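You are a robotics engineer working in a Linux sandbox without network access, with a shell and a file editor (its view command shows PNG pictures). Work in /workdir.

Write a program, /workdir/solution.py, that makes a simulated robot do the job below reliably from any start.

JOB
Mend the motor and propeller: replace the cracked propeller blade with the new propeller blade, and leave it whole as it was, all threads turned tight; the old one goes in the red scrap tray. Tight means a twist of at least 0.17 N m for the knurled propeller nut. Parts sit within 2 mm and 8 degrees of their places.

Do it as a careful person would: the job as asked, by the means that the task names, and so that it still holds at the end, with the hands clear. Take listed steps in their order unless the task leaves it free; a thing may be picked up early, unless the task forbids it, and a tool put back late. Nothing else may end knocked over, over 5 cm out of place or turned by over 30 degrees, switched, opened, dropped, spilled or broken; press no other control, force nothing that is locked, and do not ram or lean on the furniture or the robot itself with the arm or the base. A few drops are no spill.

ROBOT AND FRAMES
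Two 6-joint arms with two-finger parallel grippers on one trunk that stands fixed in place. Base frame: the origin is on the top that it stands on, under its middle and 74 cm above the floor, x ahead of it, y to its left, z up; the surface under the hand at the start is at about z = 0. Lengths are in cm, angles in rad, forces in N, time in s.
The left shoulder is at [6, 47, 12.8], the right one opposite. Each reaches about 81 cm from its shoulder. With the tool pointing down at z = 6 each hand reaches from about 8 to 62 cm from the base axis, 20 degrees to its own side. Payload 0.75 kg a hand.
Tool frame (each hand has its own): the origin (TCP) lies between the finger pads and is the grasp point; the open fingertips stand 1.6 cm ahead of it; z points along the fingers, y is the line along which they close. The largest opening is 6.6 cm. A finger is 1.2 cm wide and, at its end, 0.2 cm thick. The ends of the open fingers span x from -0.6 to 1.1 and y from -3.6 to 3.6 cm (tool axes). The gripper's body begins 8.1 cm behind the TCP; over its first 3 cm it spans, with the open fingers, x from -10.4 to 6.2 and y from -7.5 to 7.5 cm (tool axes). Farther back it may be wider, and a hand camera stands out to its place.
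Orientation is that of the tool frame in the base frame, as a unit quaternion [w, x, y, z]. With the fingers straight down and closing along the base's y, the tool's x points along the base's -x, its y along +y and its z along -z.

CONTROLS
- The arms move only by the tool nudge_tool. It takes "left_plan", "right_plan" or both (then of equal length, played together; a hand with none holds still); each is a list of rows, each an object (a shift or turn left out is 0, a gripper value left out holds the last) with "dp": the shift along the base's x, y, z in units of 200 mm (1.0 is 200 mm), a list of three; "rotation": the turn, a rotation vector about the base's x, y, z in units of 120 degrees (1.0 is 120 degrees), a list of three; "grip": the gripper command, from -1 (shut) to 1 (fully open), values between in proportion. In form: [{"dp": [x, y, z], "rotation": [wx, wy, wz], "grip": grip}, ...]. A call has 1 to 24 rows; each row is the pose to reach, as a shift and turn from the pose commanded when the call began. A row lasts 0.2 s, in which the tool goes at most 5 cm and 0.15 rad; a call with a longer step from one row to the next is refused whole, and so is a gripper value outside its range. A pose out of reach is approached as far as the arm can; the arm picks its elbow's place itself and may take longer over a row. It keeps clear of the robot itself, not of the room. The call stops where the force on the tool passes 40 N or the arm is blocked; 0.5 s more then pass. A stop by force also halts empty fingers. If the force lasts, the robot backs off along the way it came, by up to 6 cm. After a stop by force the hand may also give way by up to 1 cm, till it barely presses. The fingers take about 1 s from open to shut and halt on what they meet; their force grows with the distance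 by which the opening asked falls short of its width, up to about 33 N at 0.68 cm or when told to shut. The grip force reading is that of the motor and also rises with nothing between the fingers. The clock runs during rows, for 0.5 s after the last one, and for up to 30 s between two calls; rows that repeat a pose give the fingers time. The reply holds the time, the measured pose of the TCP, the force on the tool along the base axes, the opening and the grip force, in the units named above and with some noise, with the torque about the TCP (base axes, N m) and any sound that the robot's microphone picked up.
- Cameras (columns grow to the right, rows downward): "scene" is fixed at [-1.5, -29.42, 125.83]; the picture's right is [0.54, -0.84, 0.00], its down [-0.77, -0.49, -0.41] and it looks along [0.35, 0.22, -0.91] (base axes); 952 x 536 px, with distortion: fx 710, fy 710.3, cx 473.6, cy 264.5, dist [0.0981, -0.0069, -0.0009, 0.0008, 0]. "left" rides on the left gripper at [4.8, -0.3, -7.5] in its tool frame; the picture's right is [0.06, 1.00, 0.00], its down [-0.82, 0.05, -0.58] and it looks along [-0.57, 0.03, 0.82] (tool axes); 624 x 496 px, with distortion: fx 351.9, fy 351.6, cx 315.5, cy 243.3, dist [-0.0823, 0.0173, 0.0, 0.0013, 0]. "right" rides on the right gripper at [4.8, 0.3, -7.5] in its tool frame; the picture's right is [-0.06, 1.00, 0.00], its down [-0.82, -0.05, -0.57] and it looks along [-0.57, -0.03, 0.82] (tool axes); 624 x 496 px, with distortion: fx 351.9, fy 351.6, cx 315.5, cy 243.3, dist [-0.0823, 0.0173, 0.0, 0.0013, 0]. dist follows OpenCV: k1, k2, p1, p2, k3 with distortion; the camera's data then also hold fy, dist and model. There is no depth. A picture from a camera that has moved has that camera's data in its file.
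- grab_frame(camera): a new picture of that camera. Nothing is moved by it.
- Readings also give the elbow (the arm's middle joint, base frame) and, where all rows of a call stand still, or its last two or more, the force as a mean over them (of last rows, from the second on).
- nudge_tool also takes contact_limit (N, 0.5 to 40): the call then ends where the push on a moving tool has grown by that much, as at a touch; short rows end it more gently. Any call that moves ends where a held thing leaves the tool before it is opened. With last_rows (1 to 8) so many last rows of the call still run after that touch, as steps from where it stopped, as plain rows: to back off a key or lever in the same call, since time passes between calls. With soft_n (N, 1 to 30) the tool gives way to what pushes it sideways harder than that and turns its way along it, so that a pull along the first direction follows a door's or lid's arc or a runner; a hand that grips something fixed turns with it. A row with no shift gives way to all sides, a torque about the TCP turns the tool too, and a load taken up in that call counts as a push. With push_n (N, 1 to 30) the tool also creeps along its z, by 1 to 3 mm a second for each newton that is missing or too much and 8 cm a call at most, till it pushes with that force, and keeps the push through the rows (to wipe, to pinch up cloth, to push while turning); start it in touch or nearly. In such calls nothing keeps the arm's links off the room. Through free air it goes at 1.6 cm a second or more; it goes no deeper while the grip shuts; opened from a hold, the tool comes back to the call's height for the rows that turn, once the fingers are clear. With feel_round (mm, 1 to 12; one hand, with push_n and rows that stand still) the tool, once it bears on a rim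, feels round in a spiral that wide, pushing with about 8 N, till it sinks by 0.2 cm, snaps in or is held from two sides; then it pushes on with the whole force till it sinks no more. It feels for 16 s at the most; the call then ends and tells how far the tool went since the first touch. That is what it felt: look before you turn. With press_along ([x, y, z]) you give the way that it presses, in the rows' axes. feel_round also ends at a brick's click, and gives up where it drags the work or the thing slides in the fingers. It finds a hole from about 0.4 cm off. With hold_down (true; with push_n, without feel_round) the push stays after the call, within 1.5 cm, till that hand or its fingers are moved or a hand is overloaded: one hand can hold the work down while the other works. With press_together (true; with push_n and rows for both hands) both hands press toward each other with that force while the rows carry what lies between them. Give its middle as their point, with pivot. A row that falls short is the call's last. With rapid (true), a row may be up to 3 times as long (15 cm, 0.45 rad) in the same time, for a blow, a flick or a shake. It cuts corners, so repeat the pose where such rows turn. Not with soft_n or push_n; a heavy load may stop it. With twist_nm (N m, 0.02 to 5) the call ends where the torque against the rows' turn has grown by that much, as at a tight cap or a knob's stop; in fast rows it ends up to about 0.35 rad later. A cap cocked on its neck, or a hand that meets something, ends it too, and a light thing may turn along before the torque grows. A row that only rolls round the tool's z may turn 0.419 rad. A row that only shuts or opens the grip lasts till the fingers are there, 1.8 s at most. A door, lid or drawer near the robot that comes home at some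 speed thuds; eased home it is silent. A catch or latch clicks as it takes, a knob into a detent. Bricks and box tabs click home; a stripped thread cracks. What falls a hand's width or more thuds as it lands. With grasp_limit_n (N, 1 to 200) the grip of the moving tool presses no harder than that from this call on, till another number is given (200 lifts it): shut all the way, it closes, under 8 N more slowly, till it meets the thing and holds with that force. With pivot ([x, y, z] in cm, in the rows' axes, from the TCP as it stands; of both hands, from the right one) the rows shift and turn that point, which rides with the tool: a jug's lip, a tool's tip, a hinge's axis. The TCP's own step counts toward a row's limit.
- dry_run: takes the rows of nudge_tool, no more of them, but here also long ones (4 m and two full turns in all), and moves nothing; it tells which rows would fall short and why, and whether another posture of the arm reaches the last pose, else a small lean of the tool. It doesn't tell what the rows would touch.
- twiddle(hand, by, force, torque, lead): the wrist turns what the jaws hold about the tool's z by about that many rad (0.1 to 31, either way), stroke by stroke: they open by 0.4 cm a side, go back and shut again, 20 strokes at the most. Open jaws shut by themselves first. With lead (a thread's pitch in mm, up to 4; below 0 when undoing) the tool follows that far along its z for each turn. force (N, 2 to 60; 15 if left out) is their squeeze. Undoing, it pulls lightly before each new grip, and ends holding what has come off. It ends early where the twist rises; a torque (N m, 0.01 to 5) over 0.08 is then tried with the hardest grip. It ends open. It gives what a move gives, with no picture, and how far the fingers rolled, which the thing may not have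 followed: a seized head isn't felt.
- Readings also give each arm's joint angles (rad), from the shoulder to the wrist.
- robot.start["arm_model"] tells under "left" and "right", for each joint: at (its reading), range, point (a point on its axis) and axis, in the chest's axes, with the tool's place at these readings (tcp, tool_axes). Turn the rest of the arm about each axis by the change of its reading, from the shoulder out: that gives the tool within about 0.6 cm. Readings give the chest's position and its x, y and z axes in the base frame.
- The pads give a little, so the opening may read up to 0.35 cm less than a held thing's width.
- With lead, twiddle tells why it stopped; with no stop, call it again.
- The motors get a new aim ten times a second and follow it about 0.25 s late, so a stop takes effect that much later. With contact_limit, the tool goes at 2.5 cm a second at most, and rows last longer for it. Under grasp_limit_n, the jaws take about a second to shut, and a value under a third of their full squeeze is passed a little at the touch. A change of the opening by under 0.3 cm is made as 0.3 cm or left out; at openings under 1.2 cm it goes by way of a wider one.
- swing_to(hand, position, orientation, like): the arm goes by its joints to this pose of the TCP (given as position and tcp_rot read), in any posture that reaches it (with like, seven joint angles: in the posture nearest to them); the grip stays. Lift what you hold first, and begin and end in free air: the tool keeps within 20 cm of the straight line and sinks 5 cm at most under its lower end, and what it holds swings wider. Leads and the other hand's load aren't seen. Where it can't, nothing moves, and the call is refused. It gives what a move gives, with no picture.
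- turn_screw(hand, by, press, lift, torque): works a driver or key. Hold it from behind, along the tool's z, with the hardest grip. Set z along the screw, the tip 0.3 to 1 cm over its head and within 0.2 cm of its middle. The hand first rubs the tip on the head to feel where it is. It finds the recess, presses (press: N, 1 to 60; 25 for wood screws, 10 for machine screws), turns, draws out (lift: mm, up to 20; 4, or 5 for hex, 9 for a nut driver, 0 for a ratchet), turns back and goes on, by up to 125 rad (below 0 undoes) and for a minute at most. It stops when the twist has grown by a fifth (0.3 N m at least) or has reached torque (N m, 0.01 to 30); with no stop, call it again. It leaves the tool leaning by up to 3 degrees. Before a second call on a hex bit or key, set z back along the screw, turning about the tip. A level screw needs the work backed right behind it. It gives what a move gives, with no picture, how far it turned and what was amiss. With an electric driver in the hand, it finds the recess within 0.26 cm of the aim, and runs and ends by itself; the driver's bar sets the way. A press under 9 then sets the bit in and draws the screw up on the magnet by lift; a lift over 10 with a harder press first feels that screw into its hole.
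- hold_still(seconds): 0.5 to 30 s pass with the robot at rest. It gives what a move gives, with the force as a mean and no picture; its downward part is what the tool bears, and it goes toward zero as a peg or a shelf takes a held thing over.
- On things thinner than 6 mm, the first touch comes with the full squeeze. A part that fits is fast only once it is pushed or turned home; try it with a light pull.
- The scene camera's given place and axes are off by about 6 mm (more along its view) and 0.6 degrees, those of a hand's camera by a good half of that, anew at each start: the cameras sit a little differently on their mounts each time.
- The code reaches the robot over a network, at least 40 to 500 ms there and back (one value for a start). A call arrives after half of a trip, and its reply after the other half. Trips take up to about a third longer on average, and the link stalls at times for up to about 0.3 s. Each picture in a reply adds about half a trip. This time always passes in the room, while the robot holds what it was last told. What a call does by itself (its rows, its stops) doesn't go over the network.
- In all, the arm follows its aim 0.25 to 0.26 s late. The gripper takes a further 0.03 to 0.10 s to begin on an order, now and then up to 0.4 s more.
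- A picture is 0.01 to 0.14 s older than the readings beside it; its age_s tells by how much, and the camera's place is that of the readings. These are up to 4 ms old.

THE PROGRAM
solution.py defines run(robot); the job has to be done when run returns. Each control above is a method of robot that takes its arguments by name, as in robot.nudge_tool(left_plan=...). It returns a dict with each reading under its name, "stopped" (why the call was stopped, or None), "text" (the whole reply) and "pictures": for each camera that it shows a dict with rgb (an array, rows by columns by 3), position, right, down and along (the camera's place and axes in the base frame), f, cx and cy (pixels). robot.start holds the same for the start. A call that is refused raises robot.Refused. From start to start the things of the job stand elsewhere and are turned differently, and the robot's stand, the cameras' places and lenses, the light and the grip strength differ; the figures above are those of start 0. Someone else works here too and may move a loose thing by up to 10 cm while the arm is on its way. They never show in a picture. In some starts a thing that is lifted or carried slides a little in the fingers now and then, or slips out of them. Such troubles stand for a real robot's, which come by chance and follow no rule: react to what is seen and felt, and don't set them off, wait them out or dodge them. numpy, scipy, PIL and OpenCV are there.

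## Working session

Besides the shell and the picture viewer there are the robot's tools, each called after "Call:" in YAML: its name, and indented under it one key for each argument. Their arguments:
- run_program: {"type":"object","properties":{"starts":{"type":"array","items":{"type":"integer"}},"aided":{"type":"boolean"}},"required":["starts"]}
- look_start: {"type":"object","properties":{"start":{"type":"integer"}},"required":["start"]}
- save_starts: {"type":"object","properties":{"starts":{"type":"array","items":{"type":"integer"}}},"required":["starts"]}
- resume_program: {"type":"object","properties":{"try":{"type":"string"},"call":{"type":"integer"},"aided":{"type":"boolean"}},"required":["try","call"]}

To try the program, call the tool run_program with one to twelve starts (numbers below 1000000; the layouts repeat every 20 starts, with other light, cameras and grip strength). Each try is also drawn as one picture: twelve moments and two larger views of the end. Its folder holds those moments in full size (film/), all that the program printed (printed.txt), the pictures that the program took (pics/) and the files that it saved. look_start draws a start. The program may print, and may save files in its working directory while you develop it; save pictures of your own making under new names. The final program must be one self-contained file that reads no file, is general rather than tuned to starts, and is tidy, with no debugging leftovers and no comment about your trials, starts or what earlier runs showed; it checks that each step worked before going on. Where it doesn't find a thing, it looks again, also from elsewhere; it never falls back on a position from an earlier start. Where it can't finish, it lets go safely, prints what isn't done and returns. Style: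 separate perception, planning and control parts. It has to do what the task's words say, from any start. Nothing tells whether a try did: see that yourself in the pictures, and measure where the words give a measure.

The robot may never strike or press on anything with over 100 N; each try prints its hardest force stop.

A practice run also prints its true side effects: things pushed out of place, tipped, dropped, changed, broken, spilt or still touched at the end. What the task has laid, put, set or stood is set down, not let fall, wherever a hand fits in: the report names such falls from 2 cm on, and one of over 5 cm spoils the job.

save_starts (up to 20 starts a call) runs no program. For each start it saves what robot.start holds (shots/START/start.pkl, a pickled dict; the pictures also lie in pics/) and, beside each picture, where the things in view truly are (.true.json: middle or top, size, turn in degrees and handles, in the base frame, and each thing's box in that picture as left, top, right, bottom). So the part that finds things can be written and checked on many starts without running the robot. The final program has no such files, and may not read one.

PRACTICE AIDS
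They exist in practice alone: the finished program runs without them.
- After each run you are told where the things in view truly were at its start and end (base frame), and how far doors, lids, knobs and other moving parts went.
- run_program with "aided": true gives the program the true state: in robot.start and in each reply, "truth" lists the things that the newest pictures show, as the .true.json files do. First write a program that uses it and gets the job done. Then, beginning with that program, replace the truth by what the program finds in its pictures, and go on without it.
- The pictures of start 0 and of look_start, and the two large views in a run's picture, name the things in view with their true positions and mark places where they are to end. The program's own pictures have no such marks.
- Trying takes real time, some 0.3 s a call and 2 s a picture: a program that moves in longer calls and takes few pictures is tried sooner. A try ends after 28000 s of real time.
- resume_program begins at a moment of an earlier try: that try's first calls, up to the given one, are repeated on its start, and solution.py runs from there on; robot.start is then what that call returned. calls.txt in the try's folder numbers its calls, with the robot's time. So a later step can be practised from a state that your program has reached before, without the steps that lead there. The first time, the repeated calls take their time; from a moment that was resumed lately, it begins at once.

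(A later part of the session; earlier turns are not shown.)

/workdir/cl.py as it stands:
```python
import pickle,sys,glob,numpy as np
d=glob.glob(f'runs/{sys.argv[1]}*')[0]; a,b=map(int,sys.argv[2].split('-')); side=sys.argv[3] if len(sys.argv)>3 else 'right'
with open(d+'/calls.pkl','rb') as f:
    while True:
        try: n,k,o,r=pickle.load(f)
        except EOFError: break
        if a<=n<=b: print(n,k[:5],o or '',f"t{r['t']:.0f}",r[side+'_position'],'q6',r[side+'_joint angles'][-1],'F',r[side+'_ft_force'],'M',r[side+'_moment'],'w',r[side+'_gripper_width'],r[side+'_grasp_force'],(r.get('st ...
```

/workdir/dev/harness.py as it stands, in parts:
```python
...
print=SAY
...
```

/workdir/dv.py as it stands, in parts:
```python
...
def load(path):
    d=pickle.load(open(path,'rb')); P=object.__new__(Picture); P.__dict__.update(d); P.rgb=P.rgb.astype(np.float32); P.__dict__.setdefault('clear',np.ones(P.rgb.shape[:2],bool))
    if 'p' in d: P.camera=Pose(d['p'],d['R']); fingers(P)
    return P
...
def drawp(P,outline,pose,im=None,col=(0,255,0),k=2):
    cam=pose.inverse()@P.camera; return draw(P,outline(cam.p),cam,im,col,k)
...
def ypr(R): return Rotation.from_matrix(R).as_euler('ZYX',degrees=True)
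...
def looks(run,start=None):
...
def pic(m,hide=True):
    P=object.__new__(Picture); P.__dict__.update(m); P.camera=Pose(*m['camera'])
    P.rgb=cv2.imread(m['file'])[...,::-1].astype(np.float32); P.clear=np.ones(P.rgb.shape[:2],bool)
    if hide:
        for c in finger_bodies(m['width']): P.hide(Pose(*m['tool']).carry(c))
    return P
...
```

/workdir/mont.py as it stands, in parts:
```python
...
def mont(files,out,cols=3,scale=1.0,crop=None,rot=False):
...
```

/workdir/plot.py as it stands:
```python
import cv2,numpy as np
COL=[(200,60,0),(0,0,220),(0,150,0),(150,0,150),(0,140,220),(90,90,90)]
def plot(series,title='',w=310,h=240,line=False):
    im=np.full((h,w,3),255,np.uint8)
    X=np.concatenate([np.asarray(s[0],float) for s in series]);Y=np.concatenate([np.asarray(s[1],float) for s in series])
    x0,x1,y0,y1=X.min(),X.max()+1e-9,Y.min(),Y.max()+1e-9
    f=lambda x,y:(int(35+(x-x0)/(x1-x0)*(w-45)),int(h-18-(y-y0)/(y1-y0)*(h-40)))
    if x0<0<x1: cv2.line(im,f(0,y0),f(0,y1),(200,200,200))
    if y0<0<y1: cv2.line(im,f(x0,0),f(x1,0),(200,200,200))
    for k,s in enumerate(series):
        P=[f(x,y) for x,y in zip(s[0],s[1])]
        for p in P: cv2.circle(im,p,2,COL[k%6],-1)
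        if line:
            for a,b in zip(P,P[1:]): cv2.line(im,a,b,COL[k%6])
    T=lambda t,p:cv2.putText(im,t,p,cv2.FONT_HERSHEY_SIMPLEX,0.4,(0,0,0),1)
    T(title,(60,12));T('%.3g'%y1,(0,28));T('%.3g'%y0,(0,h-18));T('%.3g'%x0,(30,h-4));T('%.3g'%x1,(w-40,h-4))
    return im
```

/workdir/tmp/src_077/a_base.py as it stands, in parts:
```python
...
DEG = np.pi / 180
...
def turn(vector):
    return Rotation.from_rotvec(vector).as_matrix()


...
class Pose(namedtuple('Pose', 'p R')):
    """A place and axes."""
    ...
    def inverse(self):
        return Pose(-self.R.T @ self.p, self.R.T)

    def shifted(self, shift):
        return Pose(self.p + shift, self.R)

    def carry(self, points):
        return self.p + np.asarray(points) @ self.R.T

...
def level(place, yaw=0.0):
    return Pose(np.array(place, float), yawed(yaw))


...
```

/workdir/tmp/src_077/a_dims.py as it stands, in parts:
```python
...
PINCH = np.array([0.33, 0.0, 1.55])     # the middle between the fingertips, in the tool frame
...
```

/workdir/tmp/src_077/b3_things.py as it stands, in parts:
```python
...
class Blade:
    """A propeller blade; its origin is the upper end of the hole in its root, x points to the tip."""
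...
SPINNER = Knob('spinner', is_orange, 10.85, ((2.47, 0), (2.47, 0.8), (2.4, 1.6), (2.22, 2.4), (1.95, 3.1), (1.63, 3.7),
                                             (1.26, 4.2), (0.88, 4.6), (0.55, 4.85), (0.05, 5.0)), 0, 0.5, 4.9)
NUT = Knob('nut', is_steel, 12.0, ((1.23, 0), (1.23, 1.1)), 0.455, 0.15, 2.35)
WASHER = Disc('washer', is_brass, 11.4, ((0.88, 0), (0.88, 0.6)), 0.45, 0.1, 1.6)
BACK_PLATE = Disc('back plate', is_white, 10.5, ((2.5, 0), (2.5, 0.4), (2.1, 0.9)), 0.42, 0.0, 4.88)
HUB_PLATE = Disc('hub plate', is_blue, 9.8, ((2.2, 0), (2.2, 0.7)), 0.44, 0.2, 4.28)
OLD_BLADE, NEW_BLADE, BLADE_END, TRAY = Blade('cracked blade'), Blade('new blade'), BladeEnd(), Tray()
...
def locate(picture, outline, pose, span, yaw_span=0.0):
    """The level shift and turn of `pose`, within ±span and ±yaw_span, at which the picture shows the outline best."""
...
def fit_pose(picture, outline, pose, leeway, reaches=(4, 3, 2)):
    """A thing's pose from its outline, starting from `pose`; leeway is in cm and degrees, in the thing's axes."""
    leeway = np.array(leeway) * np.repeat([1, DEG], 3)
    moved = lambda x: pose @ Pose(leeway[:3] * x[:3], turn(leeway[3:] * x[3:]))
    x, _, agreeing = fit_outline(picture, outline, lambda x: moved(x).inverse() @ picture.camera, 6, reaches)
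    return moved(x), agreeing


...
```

View /workdir/tmp/m.png

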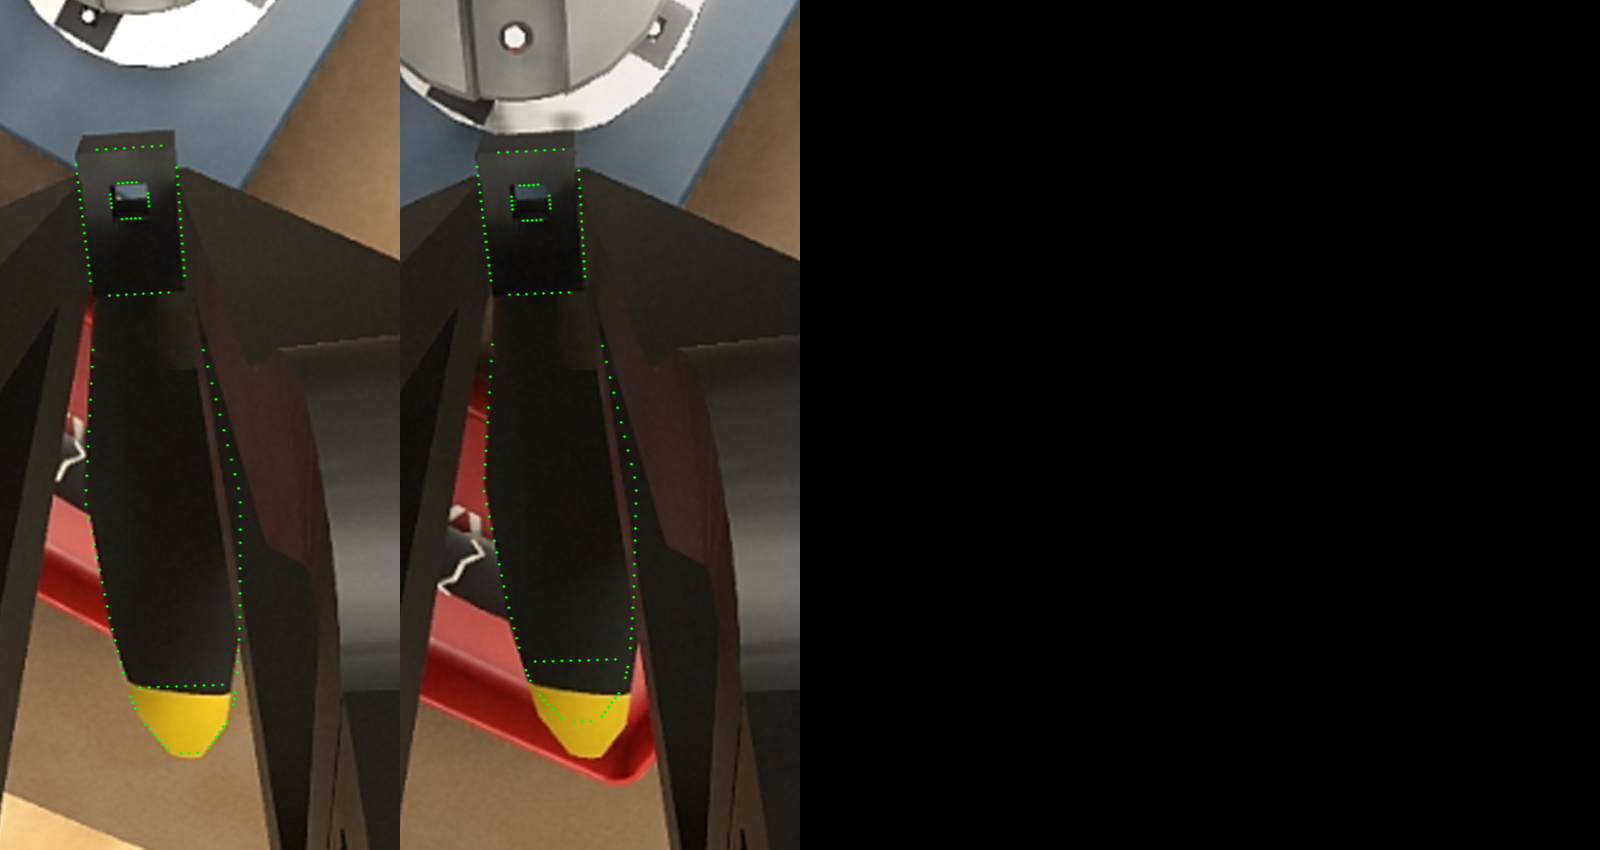

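```bash
cd /workdir; cat > an57.py <<'E'
exec(open('dv.py').read())
import re
out=[]
for d in sorted(glob.glob('runs/0[567]*_start*')):
    if not (os.path.exists(d+'/cp_12.pkl') and os.path.exists(d+'/looks.pkl')): continue
    run,s=re.findall(r'(\d+)_start(\d+)',d)[0]
    n0=pickle.load(open(d+'/cp_12.pkl','rb'))[0]
    try: A=looks(run,int(s))
    except Exception as e: continue
    for n in A:
        m=A[n]
        if n<n0 or m.get('thing')!='new blade': continue
        T=Pose(*m['tool']); car=T@Pose(*m['held'])
        if not(10.8<car.p[2]<12 and np.linalg.norm(car.p[:2])<3.5): continue
        P=pic(m); b=locate(P,Blade.root_outline,car,0.3); f,ag=fit_pose(P,NEW_BLADE.outline,b,(0.2,0.2,0.05,1,3,2))
        out.append((round(float(ag.mean()),2),d[5:],n,ag,ypr(f.R)[1]))
out.sort(key=lambda x:x[0]); print(len(out))
for o in out[:14]: print(*o)
E
python3 an57.py
```

```text
105
0.31 077_start195 357 [0.57 0.39 0.25 0.03] 2.143440250593533
0.48 077_start190 350 [0.67 0.28 0.61 0.35] 2.8761929747342934
0.52 077_start189 343 [0.47 0.39 0.8  0.42] 1.4871464967132766
0.58 070_start151 394 [0.56 0.28 0.91 0.55] -0.14385381922386353
0.59 054_start111 347 [0.67 0.44 0.82 0.42] 1.0637597865818726
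0.59 054_start111 360 [0.26 0.83 0.64 0.61] 1.5084327598965888
0.59 074_start164 350 [0.57 0.83 0.51 0.45] 3.3658670479254376
0.59 074_start165 363 [0.48 0.56 0.72 0.61] 4.854928098369695
0.64 050_start43 354 [0.65 1.   0.54 0.39] 1.8779279364041075
0.64 050_start58 336 [0.52 0.94 0.58 0.52] 2.1178122696572808
0.64 050_start67 348 [0.5  1.   0.65 0.42] 1.9804104550890274
0.64 052_start101 372 [0.52 0.89 0.78 0.39] 1.9620138587272336
0.64 052_start40 362 [0.68 0.94 0.69 0.26] 2.131573391288916
0.64 069_start139 382 [0.52 1.   0.51 0.52] 1.817046372301355
```

```bash
cd /workdir; sed -e 's/b=locate(P,Blade.root_outline,car,0.3); f,ag=fit_pose(P,NEW_BLADE.outline,b,(0.2,0.2,0.05,1,3,2))/b=locate(P,Blade.root_outline,car,0.3); f0,ag0=fit_pose(P,NEW_BLADE.outline,b,(0.2,0.2,0.05,1,3,2)); b=locate(P,Blade.root_outline,car,0.55); f,ag=fit_pose(P,NEW_BLADE.outline,b,(0.2,0.2,0.05,1,3,2))/' -e 's/n,ag,ypr(f.R)\[1\]))/n,ag,ypr(f.R)[1].round(1),f.inverse().carry(T.carry(PINCH)),float(np.linalg.norm(f.p-f0.p).round(2))))/' an57.py > an58.py; echo "print('changed'); [print(*o) for o in out if o[-1]>0.03]" >> an58.py; python3 an58.py
```

```text
105
0.32 077_start195 357 [0.38 0.39 0.28 0.23] 0.4 [ 1.22 -0.   -0.49] 0.81
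0.58 074_start164 350 [0.52 0.83 0.51 0.45] 3.4 [ 0.54 -0.   -0.41] 0.0
0.59 054_start111 360 [0.26 0.83 0.64 0.61] 1.5 [ 0.31 -0.   -0.47] 0.0
0.59 074_start165 363 [0.48 0.56 0.72 0.61] 4.9 [ 0.67 -0.01 -0.41] 0.0
0.62 077_start194 341 [0.52 0.61 0.72 0.61] 4.3 [ 0.45 -0.   -0.45] 0.0
0.63 050_start57 366 [0.52 0.72 0.68 0.61] 2.1 [ 0.58 -0.   -0.45] 0.0
0.63 069_start139 382 [0.52 1.   0.49 0.52] 1.8 [ 0.56 -0.01 -0.46] 0.0
0.64 050_start67 348 [0.5  1.   0.65 0.42] 2.0 [ 0.54 -0.01 -0.69] 0.0
0.64 052_start40 362 [0.68 0.94 0.69 0.26] 2.1 [ 0.68 -0.01 -0.48] 0.0
0.65 050_start43 354 [0.65 1.   0.51 0.42] 1.9 [ 0.53 -0.01 -0.45] 0.0
0.65 052_start101 372 [0.56 0.89 0.75 0.42] 2.0 [ 0.72 -0.01 -0.45] 0.0
0.65 070_start145 355 [0.52 0.83 0.76 0.48] 2.2 [ 0.44 -0.01 -0.47] 0.0
0.65 070_start148 348 [0.43 0.94 0.71 0.52] 1.7 [ 0.53 -0.01 -0.41] 0.0
0.65 073_start156 386 [0.61 0.89 0.57 0.55] 2.1 [ 0.57 -0.01 -0.44] 0.0
changed
0.32 077_start195 357 [0.38 0.39 0.28 0.23] 0.4 [ 1.22 -0.   -0.49] 0.81
0.68 054_start111 347 [0.83 0.78 0.61 0.48] 1.9 [ 0.29 -0.01 -0.45] 0.17
0.71 077_start189 343 [0.65 0.78 0.83 0.58] 2.0 [ 0.27 -0.02 -0.47] 0.11
0.76 070_start151 394 [0.82 0.83 0.7  0.68] 1.5 [ 0.25 -0.01 -0.48] 0.38
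0.78 077_start190 350 [0.83 0.94 0.71 0.61] 5.1 [ 0.25 -0.   -0.41] 0.38
```

```bash
cd /workdir; cat > an59.py <<'E'
exec(open('dv.py').read())
import re,time
def fhb(picture,guess):
    starts=[guess@Pose(np.array([out,0,0]),turn([0,droop*DEG,0])) for out in (-0.3,0,0.3) for droop in (0,5)]
    fits=[fit_pose(picture,NEW_BLADE.outline,locate(picture,Blade.root_outline,s,0.18),(0.2,0.2,0.05,1,3,2)) for s in starts]
    return max(fits,key=lambda fit:fit[1].mean())
out=[]
for d in sorted(glob.glob('runs/0[567]*_start*')):
    if not (os.path.exists(d+'/cp_12.pkl') and os.path.exists(d+'/looks.pkl')): continue
    run,s=re.findall(r'(\d+)_start(\d+)',d)[0]
    n0=pickle.load(open(d+'/cp_12.pkl','rb'))[0]
    try: A=looks(run,int(s))
    except Exception as e: continue
    for n in A:
        m=A[n]
        if n<n0 or m.get('thing')!='new blade': continue
        T=Pose(*m['tool']); car=T@Pose(*m['held'])
        if not(10.8<car.p[2]<12 and np.linalg.norm(car.p[:2])<3.5): continue
        P=pic(m); b=locate(P,Blade.root_outline,car,0.3); f0,ag0=fit_pose(P,NEW_BLADE.outline,b,(0.2,0.2,0.05,1,3,2))
        t=time.time(); f,ag=fhb(P,car); t=time.time()-t
        out.append((round(float(ag.mean()),2),d[5:],n,ag,ypr(f.R)[1].round(1),f.inverse().carry(T.carry(PINCH)),float(np.linalg.norm(f.p-f0.p).round(2))))
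out.sort(key=lambda x:x[0]); print(len(out),t)
for o in out[:6]: print(*o)
print('changed'); [print(*o) for o in out if o[-1]>0.03]
print('pitch',np.sort([o[4] for o in out])[-12:])
E
python3 an59.py
```

```text
105 0.10087251663208008
0.59 054_start111 360 [0.26 0.83 0.61 0.65] 1.6 [ 0.31 -0.   -0.48] 0.01
0.61 074_start165 363 [0.48 0.56 0.78 0.61] 4.9 [ 0.67 -0.01 -0.41] 0.01
0.62 074_start164 350 [0.48 0.94 0.46 0.58] 3.7 [ 0.54 -0.   -0.41] 0.01
0.64 069_start139 382 [0.52 1.   0.51 0.52] 1.8 [ 0.56 -0.01 -0.46] 0.0
0.65 077_start194 341 [0.57 0.72 0.72 0.58] 4.3 [ 0.44 -0.01 -0.45] 0.0
0.66 050_start57 366 [0.57 0.78 0.68 0.61] 2.1 [ 0.58 -0.   -0.44] 0.0
changed
0.67 077_start195 357 [0.76 0.83 0.52 0.58] 6.8 [ 0.29 -0.01 -0.45] 0.18
0.71 077_start189 343 [0.71 0.78 0.82 0.52] 1.9 [ 0.27 -0.02 -0.46] 0.11
0.72 054_start111 347 [0.83 0.78 0.62 0.65] 2.1 [ 0.29  0.   -0.46] 0.17
0.77 070_start151 394 [0.88 0.83 0.7  0.68] 1.5 [ 0.25 -0.01 -0.48] 0.38
0.79 077_start190 350 [0.83 0.94 0.71 0.68] 5.0 [ 0.25 -0.   -0.41] 0.39
pitch [2.9 2.9 3.  3.7 4.1 4.3 4.5 4.9 5.  5.3 5.5 6.8]
```

```bash
cd /workdir; cat > an60.py <<'E'
exec(open('dv.py').read())
import re,time
TH={t.name:t for t in (NUT,WASHER,BACK_PLATE,HUB_PLATE,SPINNER)}
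LW=(0.2,0.2,0.05,1,1,0.01)
out=[]
for d in sorted(glob.glob('runs/07*_start*')):
    if not (os.path.exists(d+'/cp_14.pkl') and os.path.exists(d+'/looks.pkl')): continue
    run,s=re.findall(r'(\d+)_start(\d+)',d)[0]
    n0=pickle.load(open(d+'/cp_14.pkl','rb'))[0]
    try: A=looks(run,int(s))
    except Exception as e: continue
    for n in A:
        m=A[n]
        if n<n0 or m.get('thing') not in TH: continue
        th=TH[m['thing']]; T=Pose(*m['tool']); car=T@Pose(*m['held'])
        if not(12<car.p[2]<16 and np.linalg.norm(car.p[:2])<4.5): continue
        P=pic(m); f0,ag0=fit_pose(P,th.outline,locate(P,th.outline,car,0.3),LW)
        fits=[fit_pose(P,th.outline,locate(P,th.outline,car.shifted(k*T.R[:,0]*[1,1,0]),0.18),LW) for k in (-0.3,0,0.3)]
        f,ag=max(fits+[(f0,ag0)],key=lambda x:x[1].mean())
        out.append((th.name,round(float(ag.mean()),2),d[5:],n,ag,ag0,T.R.T@(f.p-car.p),float(np.linalg.norm(f.p-f0.p).round(2))))
for k in TH:
    o=sorted([x for x in out if x[0]==k],key=lambda x:x[1]); print(k,len(o),np.percentile([x[1] for x in o],[0,5,25,50]))
    for x in o[:2]: print('  low',*x[1:])
    for x in o:
        if x[-1]>0.04: print('  chg',*x[1:])
E
python3 an60.py; sed -n '/^\[18\]/,/^\[22\]/p' runs/077_start191/log.txt | grep -v twist| cut -c1-170 | head -70
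```

```text
nut 53 [0.37 0.45 0.51 0.55]
  low 0.37 077_start191 650 [0.39 0.34] [0.27 0.21] [ 0.13  0.04 -0.02] 0.07
  low 0.43 077_start191 640 [0.24 0.62] [0.26 0.59] [-0.23  0.07  0.06] 0.0
  chg 0.37 077_start191 650 [0.39 0.34] [0.27 0.21] [ 0.13  0.04 -0.02] 0.07
  chg 0.51 077_start191 588 [0.51 0.52] [0.51 0.41] [ 0.23 -0.03  0.08] 0.08
  chg 0.53 070_start143 577 [0.65 0.41] [0.69 0.31] [-0.02 -0.05  0.03] 0.09
  chg 0.55 077_start190 582 [0.68 0.41] [0.51 0.48] [-0.03 -0.01 -0.01] 0.07
washer 46 [0.38 0.43 0.52 0.55]
  low 0.38 077_start196 497 [0.63 0.14] [0.63 0.14] [-0.16  0.03  0.05] 0.0
  low 0.42 073_start162 492 [0.52 0.32] [0.53 0.11] [-0.05  0.02  0.04] 0.03
  chg 0.49 070_start150 493 [0.44 0.54] [0.61 0.29] [-0.14 -0.04  0.04] 0.09
  chg 0.49 077_start191 524 [0.58 0.39] [0.71 0.18] [-0.08 -0.02  0.06] 0.06
  chg 0.52 077_start195 510 [0.39 0.64] [0.51 0.5 ] [-0.07 -0.02  0.03] 0.07
  chg 0.53 070_start141 490 [0.59 0.46] [0.72 0.25] [-0.13 -0.04  0.06] 0.08
  chg 0.54 077_start188 507 [0.48 0.61] [0.54 0.43] [-0.04  0.01  0.01] 0.05
  chg 0.57 073_start155 499 [0.68 0.46] [0.72 0.18] [-0.11 -0.02  0.04] 0.05
  chg 0.57 077_start190 522 [0.63 0.5 ] [0.64 0.29] [-0.13 -0.03  0.06] 0.07
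  chg 0.59 074_start171 500 [0.37 0.82] [0.6  0.36] [-0.01  0.    0.04] 0.05
  chg 0.59 077_start192 499 [0.61 0.57] [0.46 0.46] [-0.08 -0.04  0.08] 0.11
  chg 0.67 073_start156 543 [0.56 0.79] [0.64 0.36] [ 0.    0.02 -0.01] 0.08
back plate 45 [0.94 0.95 0.99 0.99]
  low 0.94 073_start161 463 [0.89 1.  ] [0.89 1.  ] [-0.03  0.    0.08] 0.0
  low 0.95 070_start147 464 [0.93 0.96] [0.93 0.96] [-0.09  0.01  0.11] 0.0
hub plate 45 [0.74 0.78 0.83 0.86]
  low 0.74 077_start198 426 [0.88 0.61] [0.88 0.61] [-0.04 -0.    0.09] 0.0
  low 0.78 070_start145 409 [0.85 0.71] [0.85 0.71] [-0.08  0.    0.12] 0.0
spinner 101 [0.27 0.33 0.54 0.6 ]
  low 0.27 073_start163 807 [0.27] [0.27] [-0.21 -0.28  0.05] 0.0
  low 0.3 073_start163 819 [0.3] [0.29] [ 0.03 -0.02  0.02] 0.04
  chg 0.32 073_start153 723 [0.32] [0.23] [0.36 0.23 0.02] 0.43
  chg 0.32 073_start153 747 [0.32] [0.27] [ 0.37  0.22 -0.01] 0.15
  chg 0.33 073_start153 712 [0.33] [0.26] [0.37 0.24 0.03] 0.41
  chg 0.33 073_start153 737 [0.33] [0.26] [-0.01 -0.04  0.04] 0.06
  chg 0.35 073_start163 886 [0.35] [0.35] [-0.02 -0.03 -0.04] 0.07
  chg 0.38 077_start191 964 [0.38] [0.37] [ 0.03  0.01 -0.07] 0.22
  chg 0.45 077_start191 985 [0.45] [0.29] [-0.04  0.16 -0.05] 0.21
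  chg 0.47 077_start191 1035 [0.47] [0.31] [-0.   -0.01 -0.  ] 0.23
  chg 0.52 070_start140 679 [0.52] [0.48] [-0.02  0.05  0.11] 0.14
  chg 0.52 073_start163 987 [0.52] [0.46] [-0.04 -0.02  0.03] 0.05
  chg 0.54 070_start143 724 [0.54] [0.53] [-0.01  0.06  0.03] 0.1
  chg 0.54 070_start146 722 [0.54] [0.45] [-0.04  0.05  0.1 ] 0.15
  chg 0.54 074_start175 741 [0.54] [0.53] [-0.1   0.04  0.08] 0.07
  chg 0.55 073_start160 1050 [0.55] [0.54] [-0.   -0.06  0.11] 0.14
  chg 0.55 073_start163 794 [0.55] [0.45] [0.09 0.12 0.05] 0.16
  chg 0.56 073_start161 733 [0.56] [0.49] [-0.05 -0.06  0.12] 0.07
  chg 0.57 073_start162 681 [0.57] [0.45] [-0.04  0.03  0.07] 0.08
  chg 0.58 074_start165 731 [0.58] [0.56] [-0.12  0.05  0.11] 0.06
  chg 0.59 073_start163 1049 [0.59] [0.58] [-0.07  0.03  0.09] 0.09
  chg 0.6 073_start158 751 [0.6] [0.46] [-0.05  0.04  0.11] 0.09
  chg 0.6 074_start164 702 [0.6] [0.49] [-0.02 -0.08  0.05] 0.05
  chg 0.61 074_start169 707 [0.61] [0.6] [-0.04  0.06  0.07] 0.05
  chg 0.62 074_start174 702 [0.62] [0.6] [-0.07  0.01  0.09] 0.06
  chg 0.62 077_start191 1090 [0.62] [0.46] [-0.09  0.04  0.1 ] 0.1
[18] screw the nut tight #562 t933 p61
   564 see nut 3 (array([ -7.6 , -18.63,   1.2 ]), 0)
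   566 see nut 1 (array([ -7.59, -18.58,   1.22]), 0)
   572 ease False err [-0.1  -0.18  1.09] push 3.92 pinch [ -7.83 -18.99   1.27]
   572 floor [-0.   -0.    0.01]
   582 grip r 2.33
   587 UNSETTLED [0.09 0.17 0.29] [3.4 5.9 3. ]
   588 held [ 0.17 -0.    1.76] [149.1   0.2  -1.1] shaft [-0.03  0.06 13.  ]
   603 ease False err [-0.02  0.    0.87] push 4.36 thing [-0.07  0.05 13.37]
   607 held [0.27 0.01 1.78] [149.4  -0.3  -0.5] shaft [-0.11  0.05 13.  ]
   626 ease False err [0.03 0.02 0.85] push 5.88 thing [-0.09  0.05 13.35]
   628 UNSETTLED [0.16 0.19 0.27] [6.4 9.1 1.6]
   629 held [ 0.54 -0.06  1.76] [149.4   0.1  -0.3] shaft [-0.17 -0.   13.  ]
   637 ease False err [0.09 0.13 1.05] push 3.62 thing [-0.13  0.1  13.56]
   639 UNSETTLED [0.09 0.21 0.21] [5.8 9.2 1.5]
   640 held [0.31 0.02 1.82] [149.1  -0.2  -0.3] shaft [-0.1   0.04 13.  ]
   646 ease False err [0.09 0.02 0.86] push 4.73 thing [ 0.06  0.1  13.36]
   650 held [0.4  0.02 1.84] [149.2   0.6  -1.2] shaft [-0.19 -0.01 13.  ]
   665 ease False err [0.09 0.04 1.03] push 3.79 thing [-0.24 -0.04 13.53]
   668 held [ 0.44 -0.05  1.92] [149.4   0.1  -0.4] shaft [-0.14  0.04 13.  ]
   699 ease False err [ 0.03 -0.01  0.74] push 8.27 thing [ 0.02  0.05 13.24]
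Trying again: the nut does not go onto the shaft.
   lost nut [ 0.09  0.09 13.3 ] 2.3 # 700
   701 bear 17 [ 2.5 -7.6 16.2]
   710 ease False err [-0.22  0.02  2.09] push 4.12 thing [ -7.56 -18.31   1.79]
   T  | blade [ 2.3 -5.4  9.1] y-67 t3 | blade [3.1 5.3 9.2] y57 t3 | blade [-6.3  0.6  9.2] y176 t3 | b plate [-0.2  0.2 10.2] y21 t0 | k plate [-0.2  0.2 11. ] y21 t0 |
   714 see nut 3 (array([ -7.32, -17.97,   1.2 ]), 0)
   716 see nut 1 (array([ -7.33, -17.84,   1.21]), 0)
   722 ease False err [-0.1  -0.1   1.11] push 9.86 pinch [ -7.56 -18.16   1.28]
   722 floor [-0.01 -0.01  0.03]
   724 grip r 2.33
   731 held [0.16 0.   1.67] [148.6  -1.    0.1] shaft [-0.09  0.09 13.  ]
   768 ease False err [-0.03  0.04  0.28] push 4.36 thing [-0.14  0.08 12.78]
   780 on motor nut [-0.01 -0.16 12.86]
   784 grip r 2.35
   790 grip r 2.35
   797 grip r 2.35
   803 grip r 2.35
   811 grip r 2.35
   818 grip r 2.35
   824 grip r 2.35
  STOP 825 stopped in row 4 (right hand): the torque grew by the amount asked; the commande
   827 bear 17 [ 2.6 -5.5 19.1]
   831 on motor nut [ 0.23 -0.34 12.11]
   835 grip r 2.4
   nut turn 38.02
[19] let go of the bell #842 t1375 p75
   844 bear 0 [ 1.5 -1.6  0.4]
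[20] turn the propeller back #851 t1396 p75
   853 blades [ 54. 174. 294.]
   866 ease True err [-0.06 -0.05 -0.29] push -0.75 pinch [ 2.25 -5.4   8.22]
   873 blades [ 60. 180. 300.]
   T  |  stator [-0.3  0.3  5.6] y-91 t0 | or bell [-0.3  0.3  8.8] y-94 t0 | rey hub [-0.4  0.4  9.2] y180 t0 | blade [-6.5  0.6  9.3] y177 t1 | blade [ 2.7 -4.9  9.3] y
[21] put on the spinner #873 t1438 p78
   875 see spinner 3 (array([ -9.14, -24.11,   1.26]), 0)
   878 see spinner 1 (array([ -9.17, -24.14,   1.27]), 0)
   883 ease False err [-0.19 -0.1   0.75] push 3.68 pinch [ -9.49 -24.47   1.33]
   883 floor [-0.   -0.    0.02]
   890 grip r 4.66
   894 held [0.01 0.05 2.04] [-116.6   -0.4    0.4] shaft [ 0.23 -0.34 13.  ]
   903 ease False err [0.01 0.04 0.93] push 4.07 thing [ 0.23 -0.33 11.28]
   924 ease True err [ 0.27  0.13 -0.02] push 32.69 thing [ 0.44 -0.29 10.33]
   925 bear 0 [2.6 4.4 6.8]
   927 held [-0.35  0.17  1.99] [-116.1   -0.8    0.1] shaft [ 0.23 -0.34 13.  ]
   943 ease False err [ 0.09 -0.04  0.32] push 4.41 thing [ 0.28 -0.42 10.67]
   961 ease True err [ 0.21  0.03 -0.01] push 27.98 thing [ 0.35 -0.37 10.34]
   962 bear 0 [4.8 5.8 6.5]
   964 held [-0.27 -0.01  2.01] [-116.1   -0.6    0. ] shaft [ 0.23 -0.34 13.  ]
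   980 ease False err [0.01 0.07 0.01] push 3.79 thing [ 0.23 -0.39 10.36]
   982 ease True err [ 0.04  0.1  -0.01] push 9.16 thing [ 0.26 -0.37 10.35]
```

```bash
cd /workdir; cat > an61.py <<'E'
exec(open('dv.py').read())
A=looks('077',191); ims=[]
for n,p in ((588,None),(780,[-0.01,-0.16,12.86]),(831,[0.23,-0.34,12.11]),(894,None)):
    P=pic(A[n]); im=drawp(P,rig_outline,level([0,0,0]),k=1.1,col=(0,0,255))
    if p: im=drawp(P,NUT.outline,level(p),im,k=1.1)
    print(n,P.agreeing,A[n]['jump']); ims.append(im)
mont(ims,'tmp/m.png',2)
E
python3 an61.py
```

```text
588 [0.48 0.46] [ 0.08 -0.2  -0.05]
780 [0.74 0.25] [ 0.14  0.03 -0.17]
831 [0.78 0.27] [ 0.12 -0.06  0.04]
894 [0.79 0.34] [-0.02  0.1   0.14]
```

View /workdir/tmp/m.png

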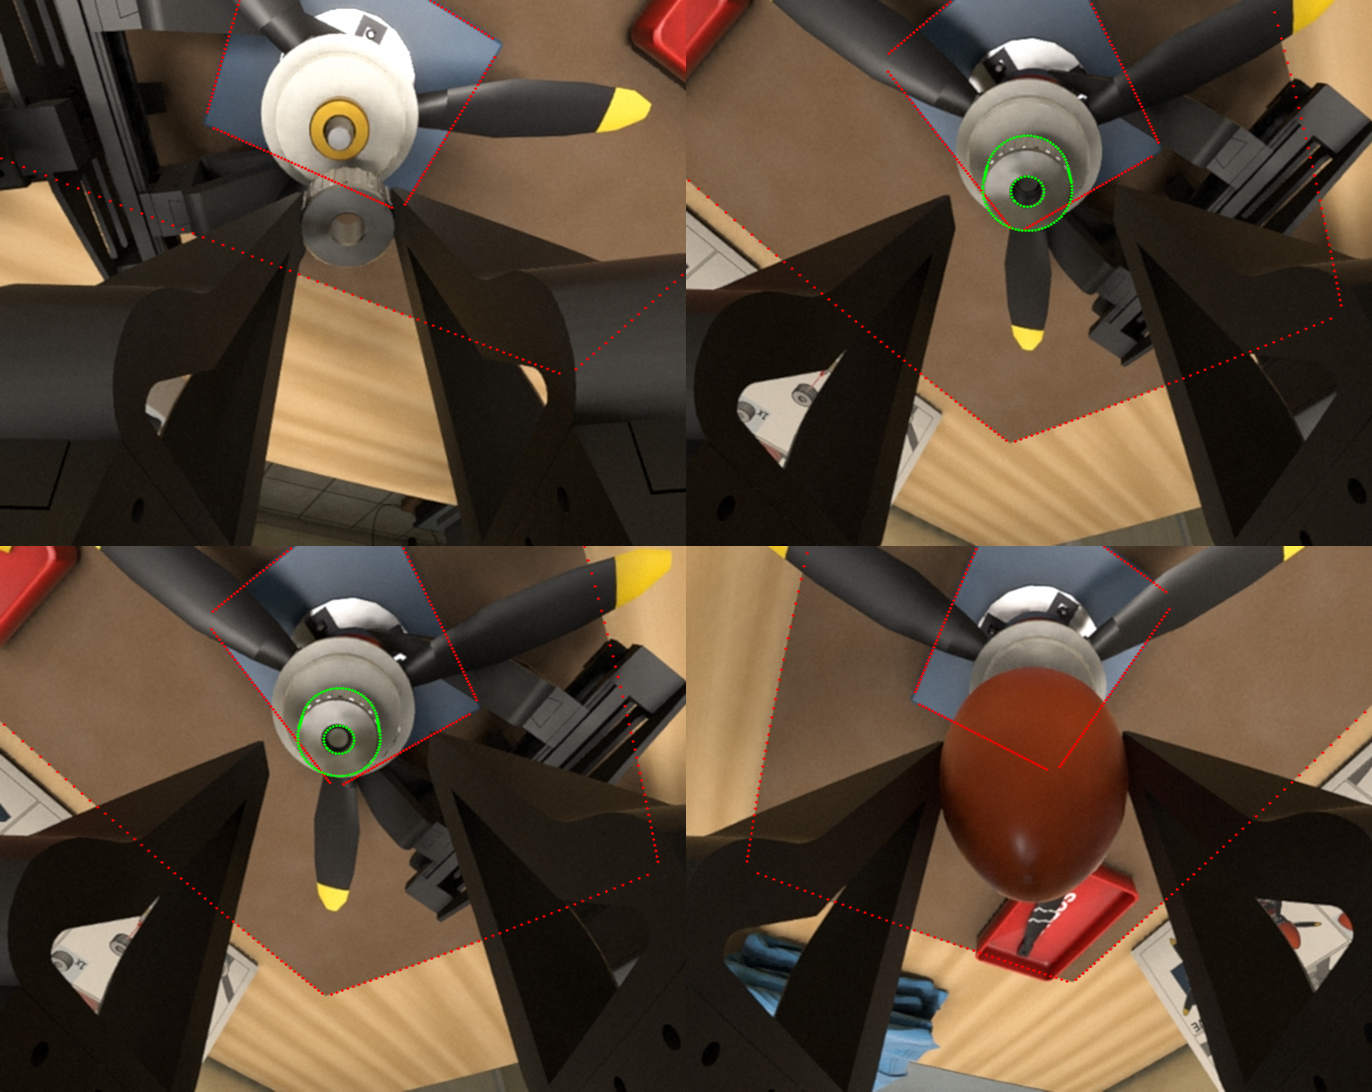

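```bash
cd /workdir; python3 - <<'E'
import pickle,numpy as np
n,k,st=pickle.load(open('runs/077_start191/cp_21.pkl','rb'))
print(st[2]['right'][2]['chain'][2]['range'][1])
E
python3 cl.py 077_start191 888-905; cat ed.py
```

```text
[[-1.35     1.35   ]
 [-1.81514  1.22173]
 [ 0.2      3.10669]
 [-3.05433  3.05433]
 [-1.8326   2.19911]
 [-3.05433  3.05433]]
888 nudge  t1462 [23.38, -30.24, 3.2] q6 -0.237 F [-1.2, -2.8, -2.6] M [0.14, -0.12, -0.01] w 6.6 0.0 
889 nudge  t1463 [23.4, -30.21, 3.23] q6 -0.223 F [-1.5, -1.2, -2.4] M [0.1, -0.09, -0.02] w 6.6 0.0 
890 nudge  t1465 [23.43, -30.18, 3.26] q6 -0.223 F [-1.1, -2.2, 1.0] M [0.07, -0.12, 0.0] w 4.66 30.9 
891 nudge  t1467 [23.25, -30.32, 5.51] q6 -0.225 F [0.7, -0.4, -4.9] M [0.1, -0.12, 0.05] w 4.66 31.7 
892 nudge  t1468 [23.24, -30.36, 8.34] q6 -0.225 F [-0.1, 1.1, -4.7] M [0.1, -0.13, -0.03] w 4.66 31.4 
893 nudge  t1474 [32.46, -6.5, 16.95] q6 2.023 F [-4.0, -7.6, -3.7] M [0.17, -0.11, 0.01] w 4.66 30.8 
895 nudge  t1476 [32.55, -6.41, 14.15] q6 2.018 F [4.6, 7.1, 1.9] M [-0.2, 0.07, -0.02] w 4.85 33.1 
896 nudge  t1478 [32.54, -6.38, 13.99] q6 2.016 F [1.0, 4.0, 2.9] M [-0.2, 0.07, -0.02] w 4.87 32.8 
897 nudge  t1479 [32.53, -6.39, 13.94] q6 2.016 F [-1.9, -3.0, 0.6] M [0.09, 0.02, 0.01] w 4.87 32.9 
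898 nudge  t1481 [32.5, -6.44, 13.57] q6 2.016 F [-4.9, -7.5, -1.0] M [0.17, -0.11, 0.03] w 4.87 32.9 
899 nudge  t1482 [32.51, -6.43, 13.34] q6 2.016 F [-4.1, -7.9, -2.4] M [0.17, -0.06, -0.01] w 4.87 33.3 
900 nudge  t1484 [32.51, -6.42, 13.31] q6 2.016 F [-2.0, -3.0, 0.3] M [0.11, -0.03, 0.01] w 4.87 33.0 
901 nudge  t1485 [32.47, -6.43, 13.24] q6 2.016 F [-5.2, -6.8, 1.3] M [0.22, -0.09, -0.06] w 4.87 33.5 
902 nudge  t1486 [32.48, -6.42, 13.22] q6 2.016 F [-0.4, 0.0, 5.2] M [-0.16, 0.16, 0.0] w 4.87 32.9 
903 nudge  t1488 [32.5, -6.4, 13.1] q6 2.016 F [-1.3, -0.4, 5.9] M [-0.11, 0.13, 0.01] w 4.87 33.2 
904 nudge  t1489 [32.53, -6.36, 13.01] q6 2.016 F [-4.3, -6.6, 4.9] M [0.23, -0.15, 0.0] w 4.85 32.5 
905 nudge  t1490 [32.55, -6.33, 12.98] q6 2.016 F [-0.3, 0.4, 10.2] M [-0.13, 0.1, 0.01] w 4.85 32.5 
def sub(f,a,b,n=1):
    f='src/'+f+'.py'; s=open(f).read(); assert s.count(a)>=1,(f,a); open(f,'w').write(s.replace(a,b) if n==0 else s.replace(a,b,n))
def rep(f,a,b,new):
    f='src/'+f+'.py'; s=open(f).read(); i=s.index(a); j=s.index(b,i+1) if b else len(s); open(f,'w').write(s[:i]+new+s[j:])
```

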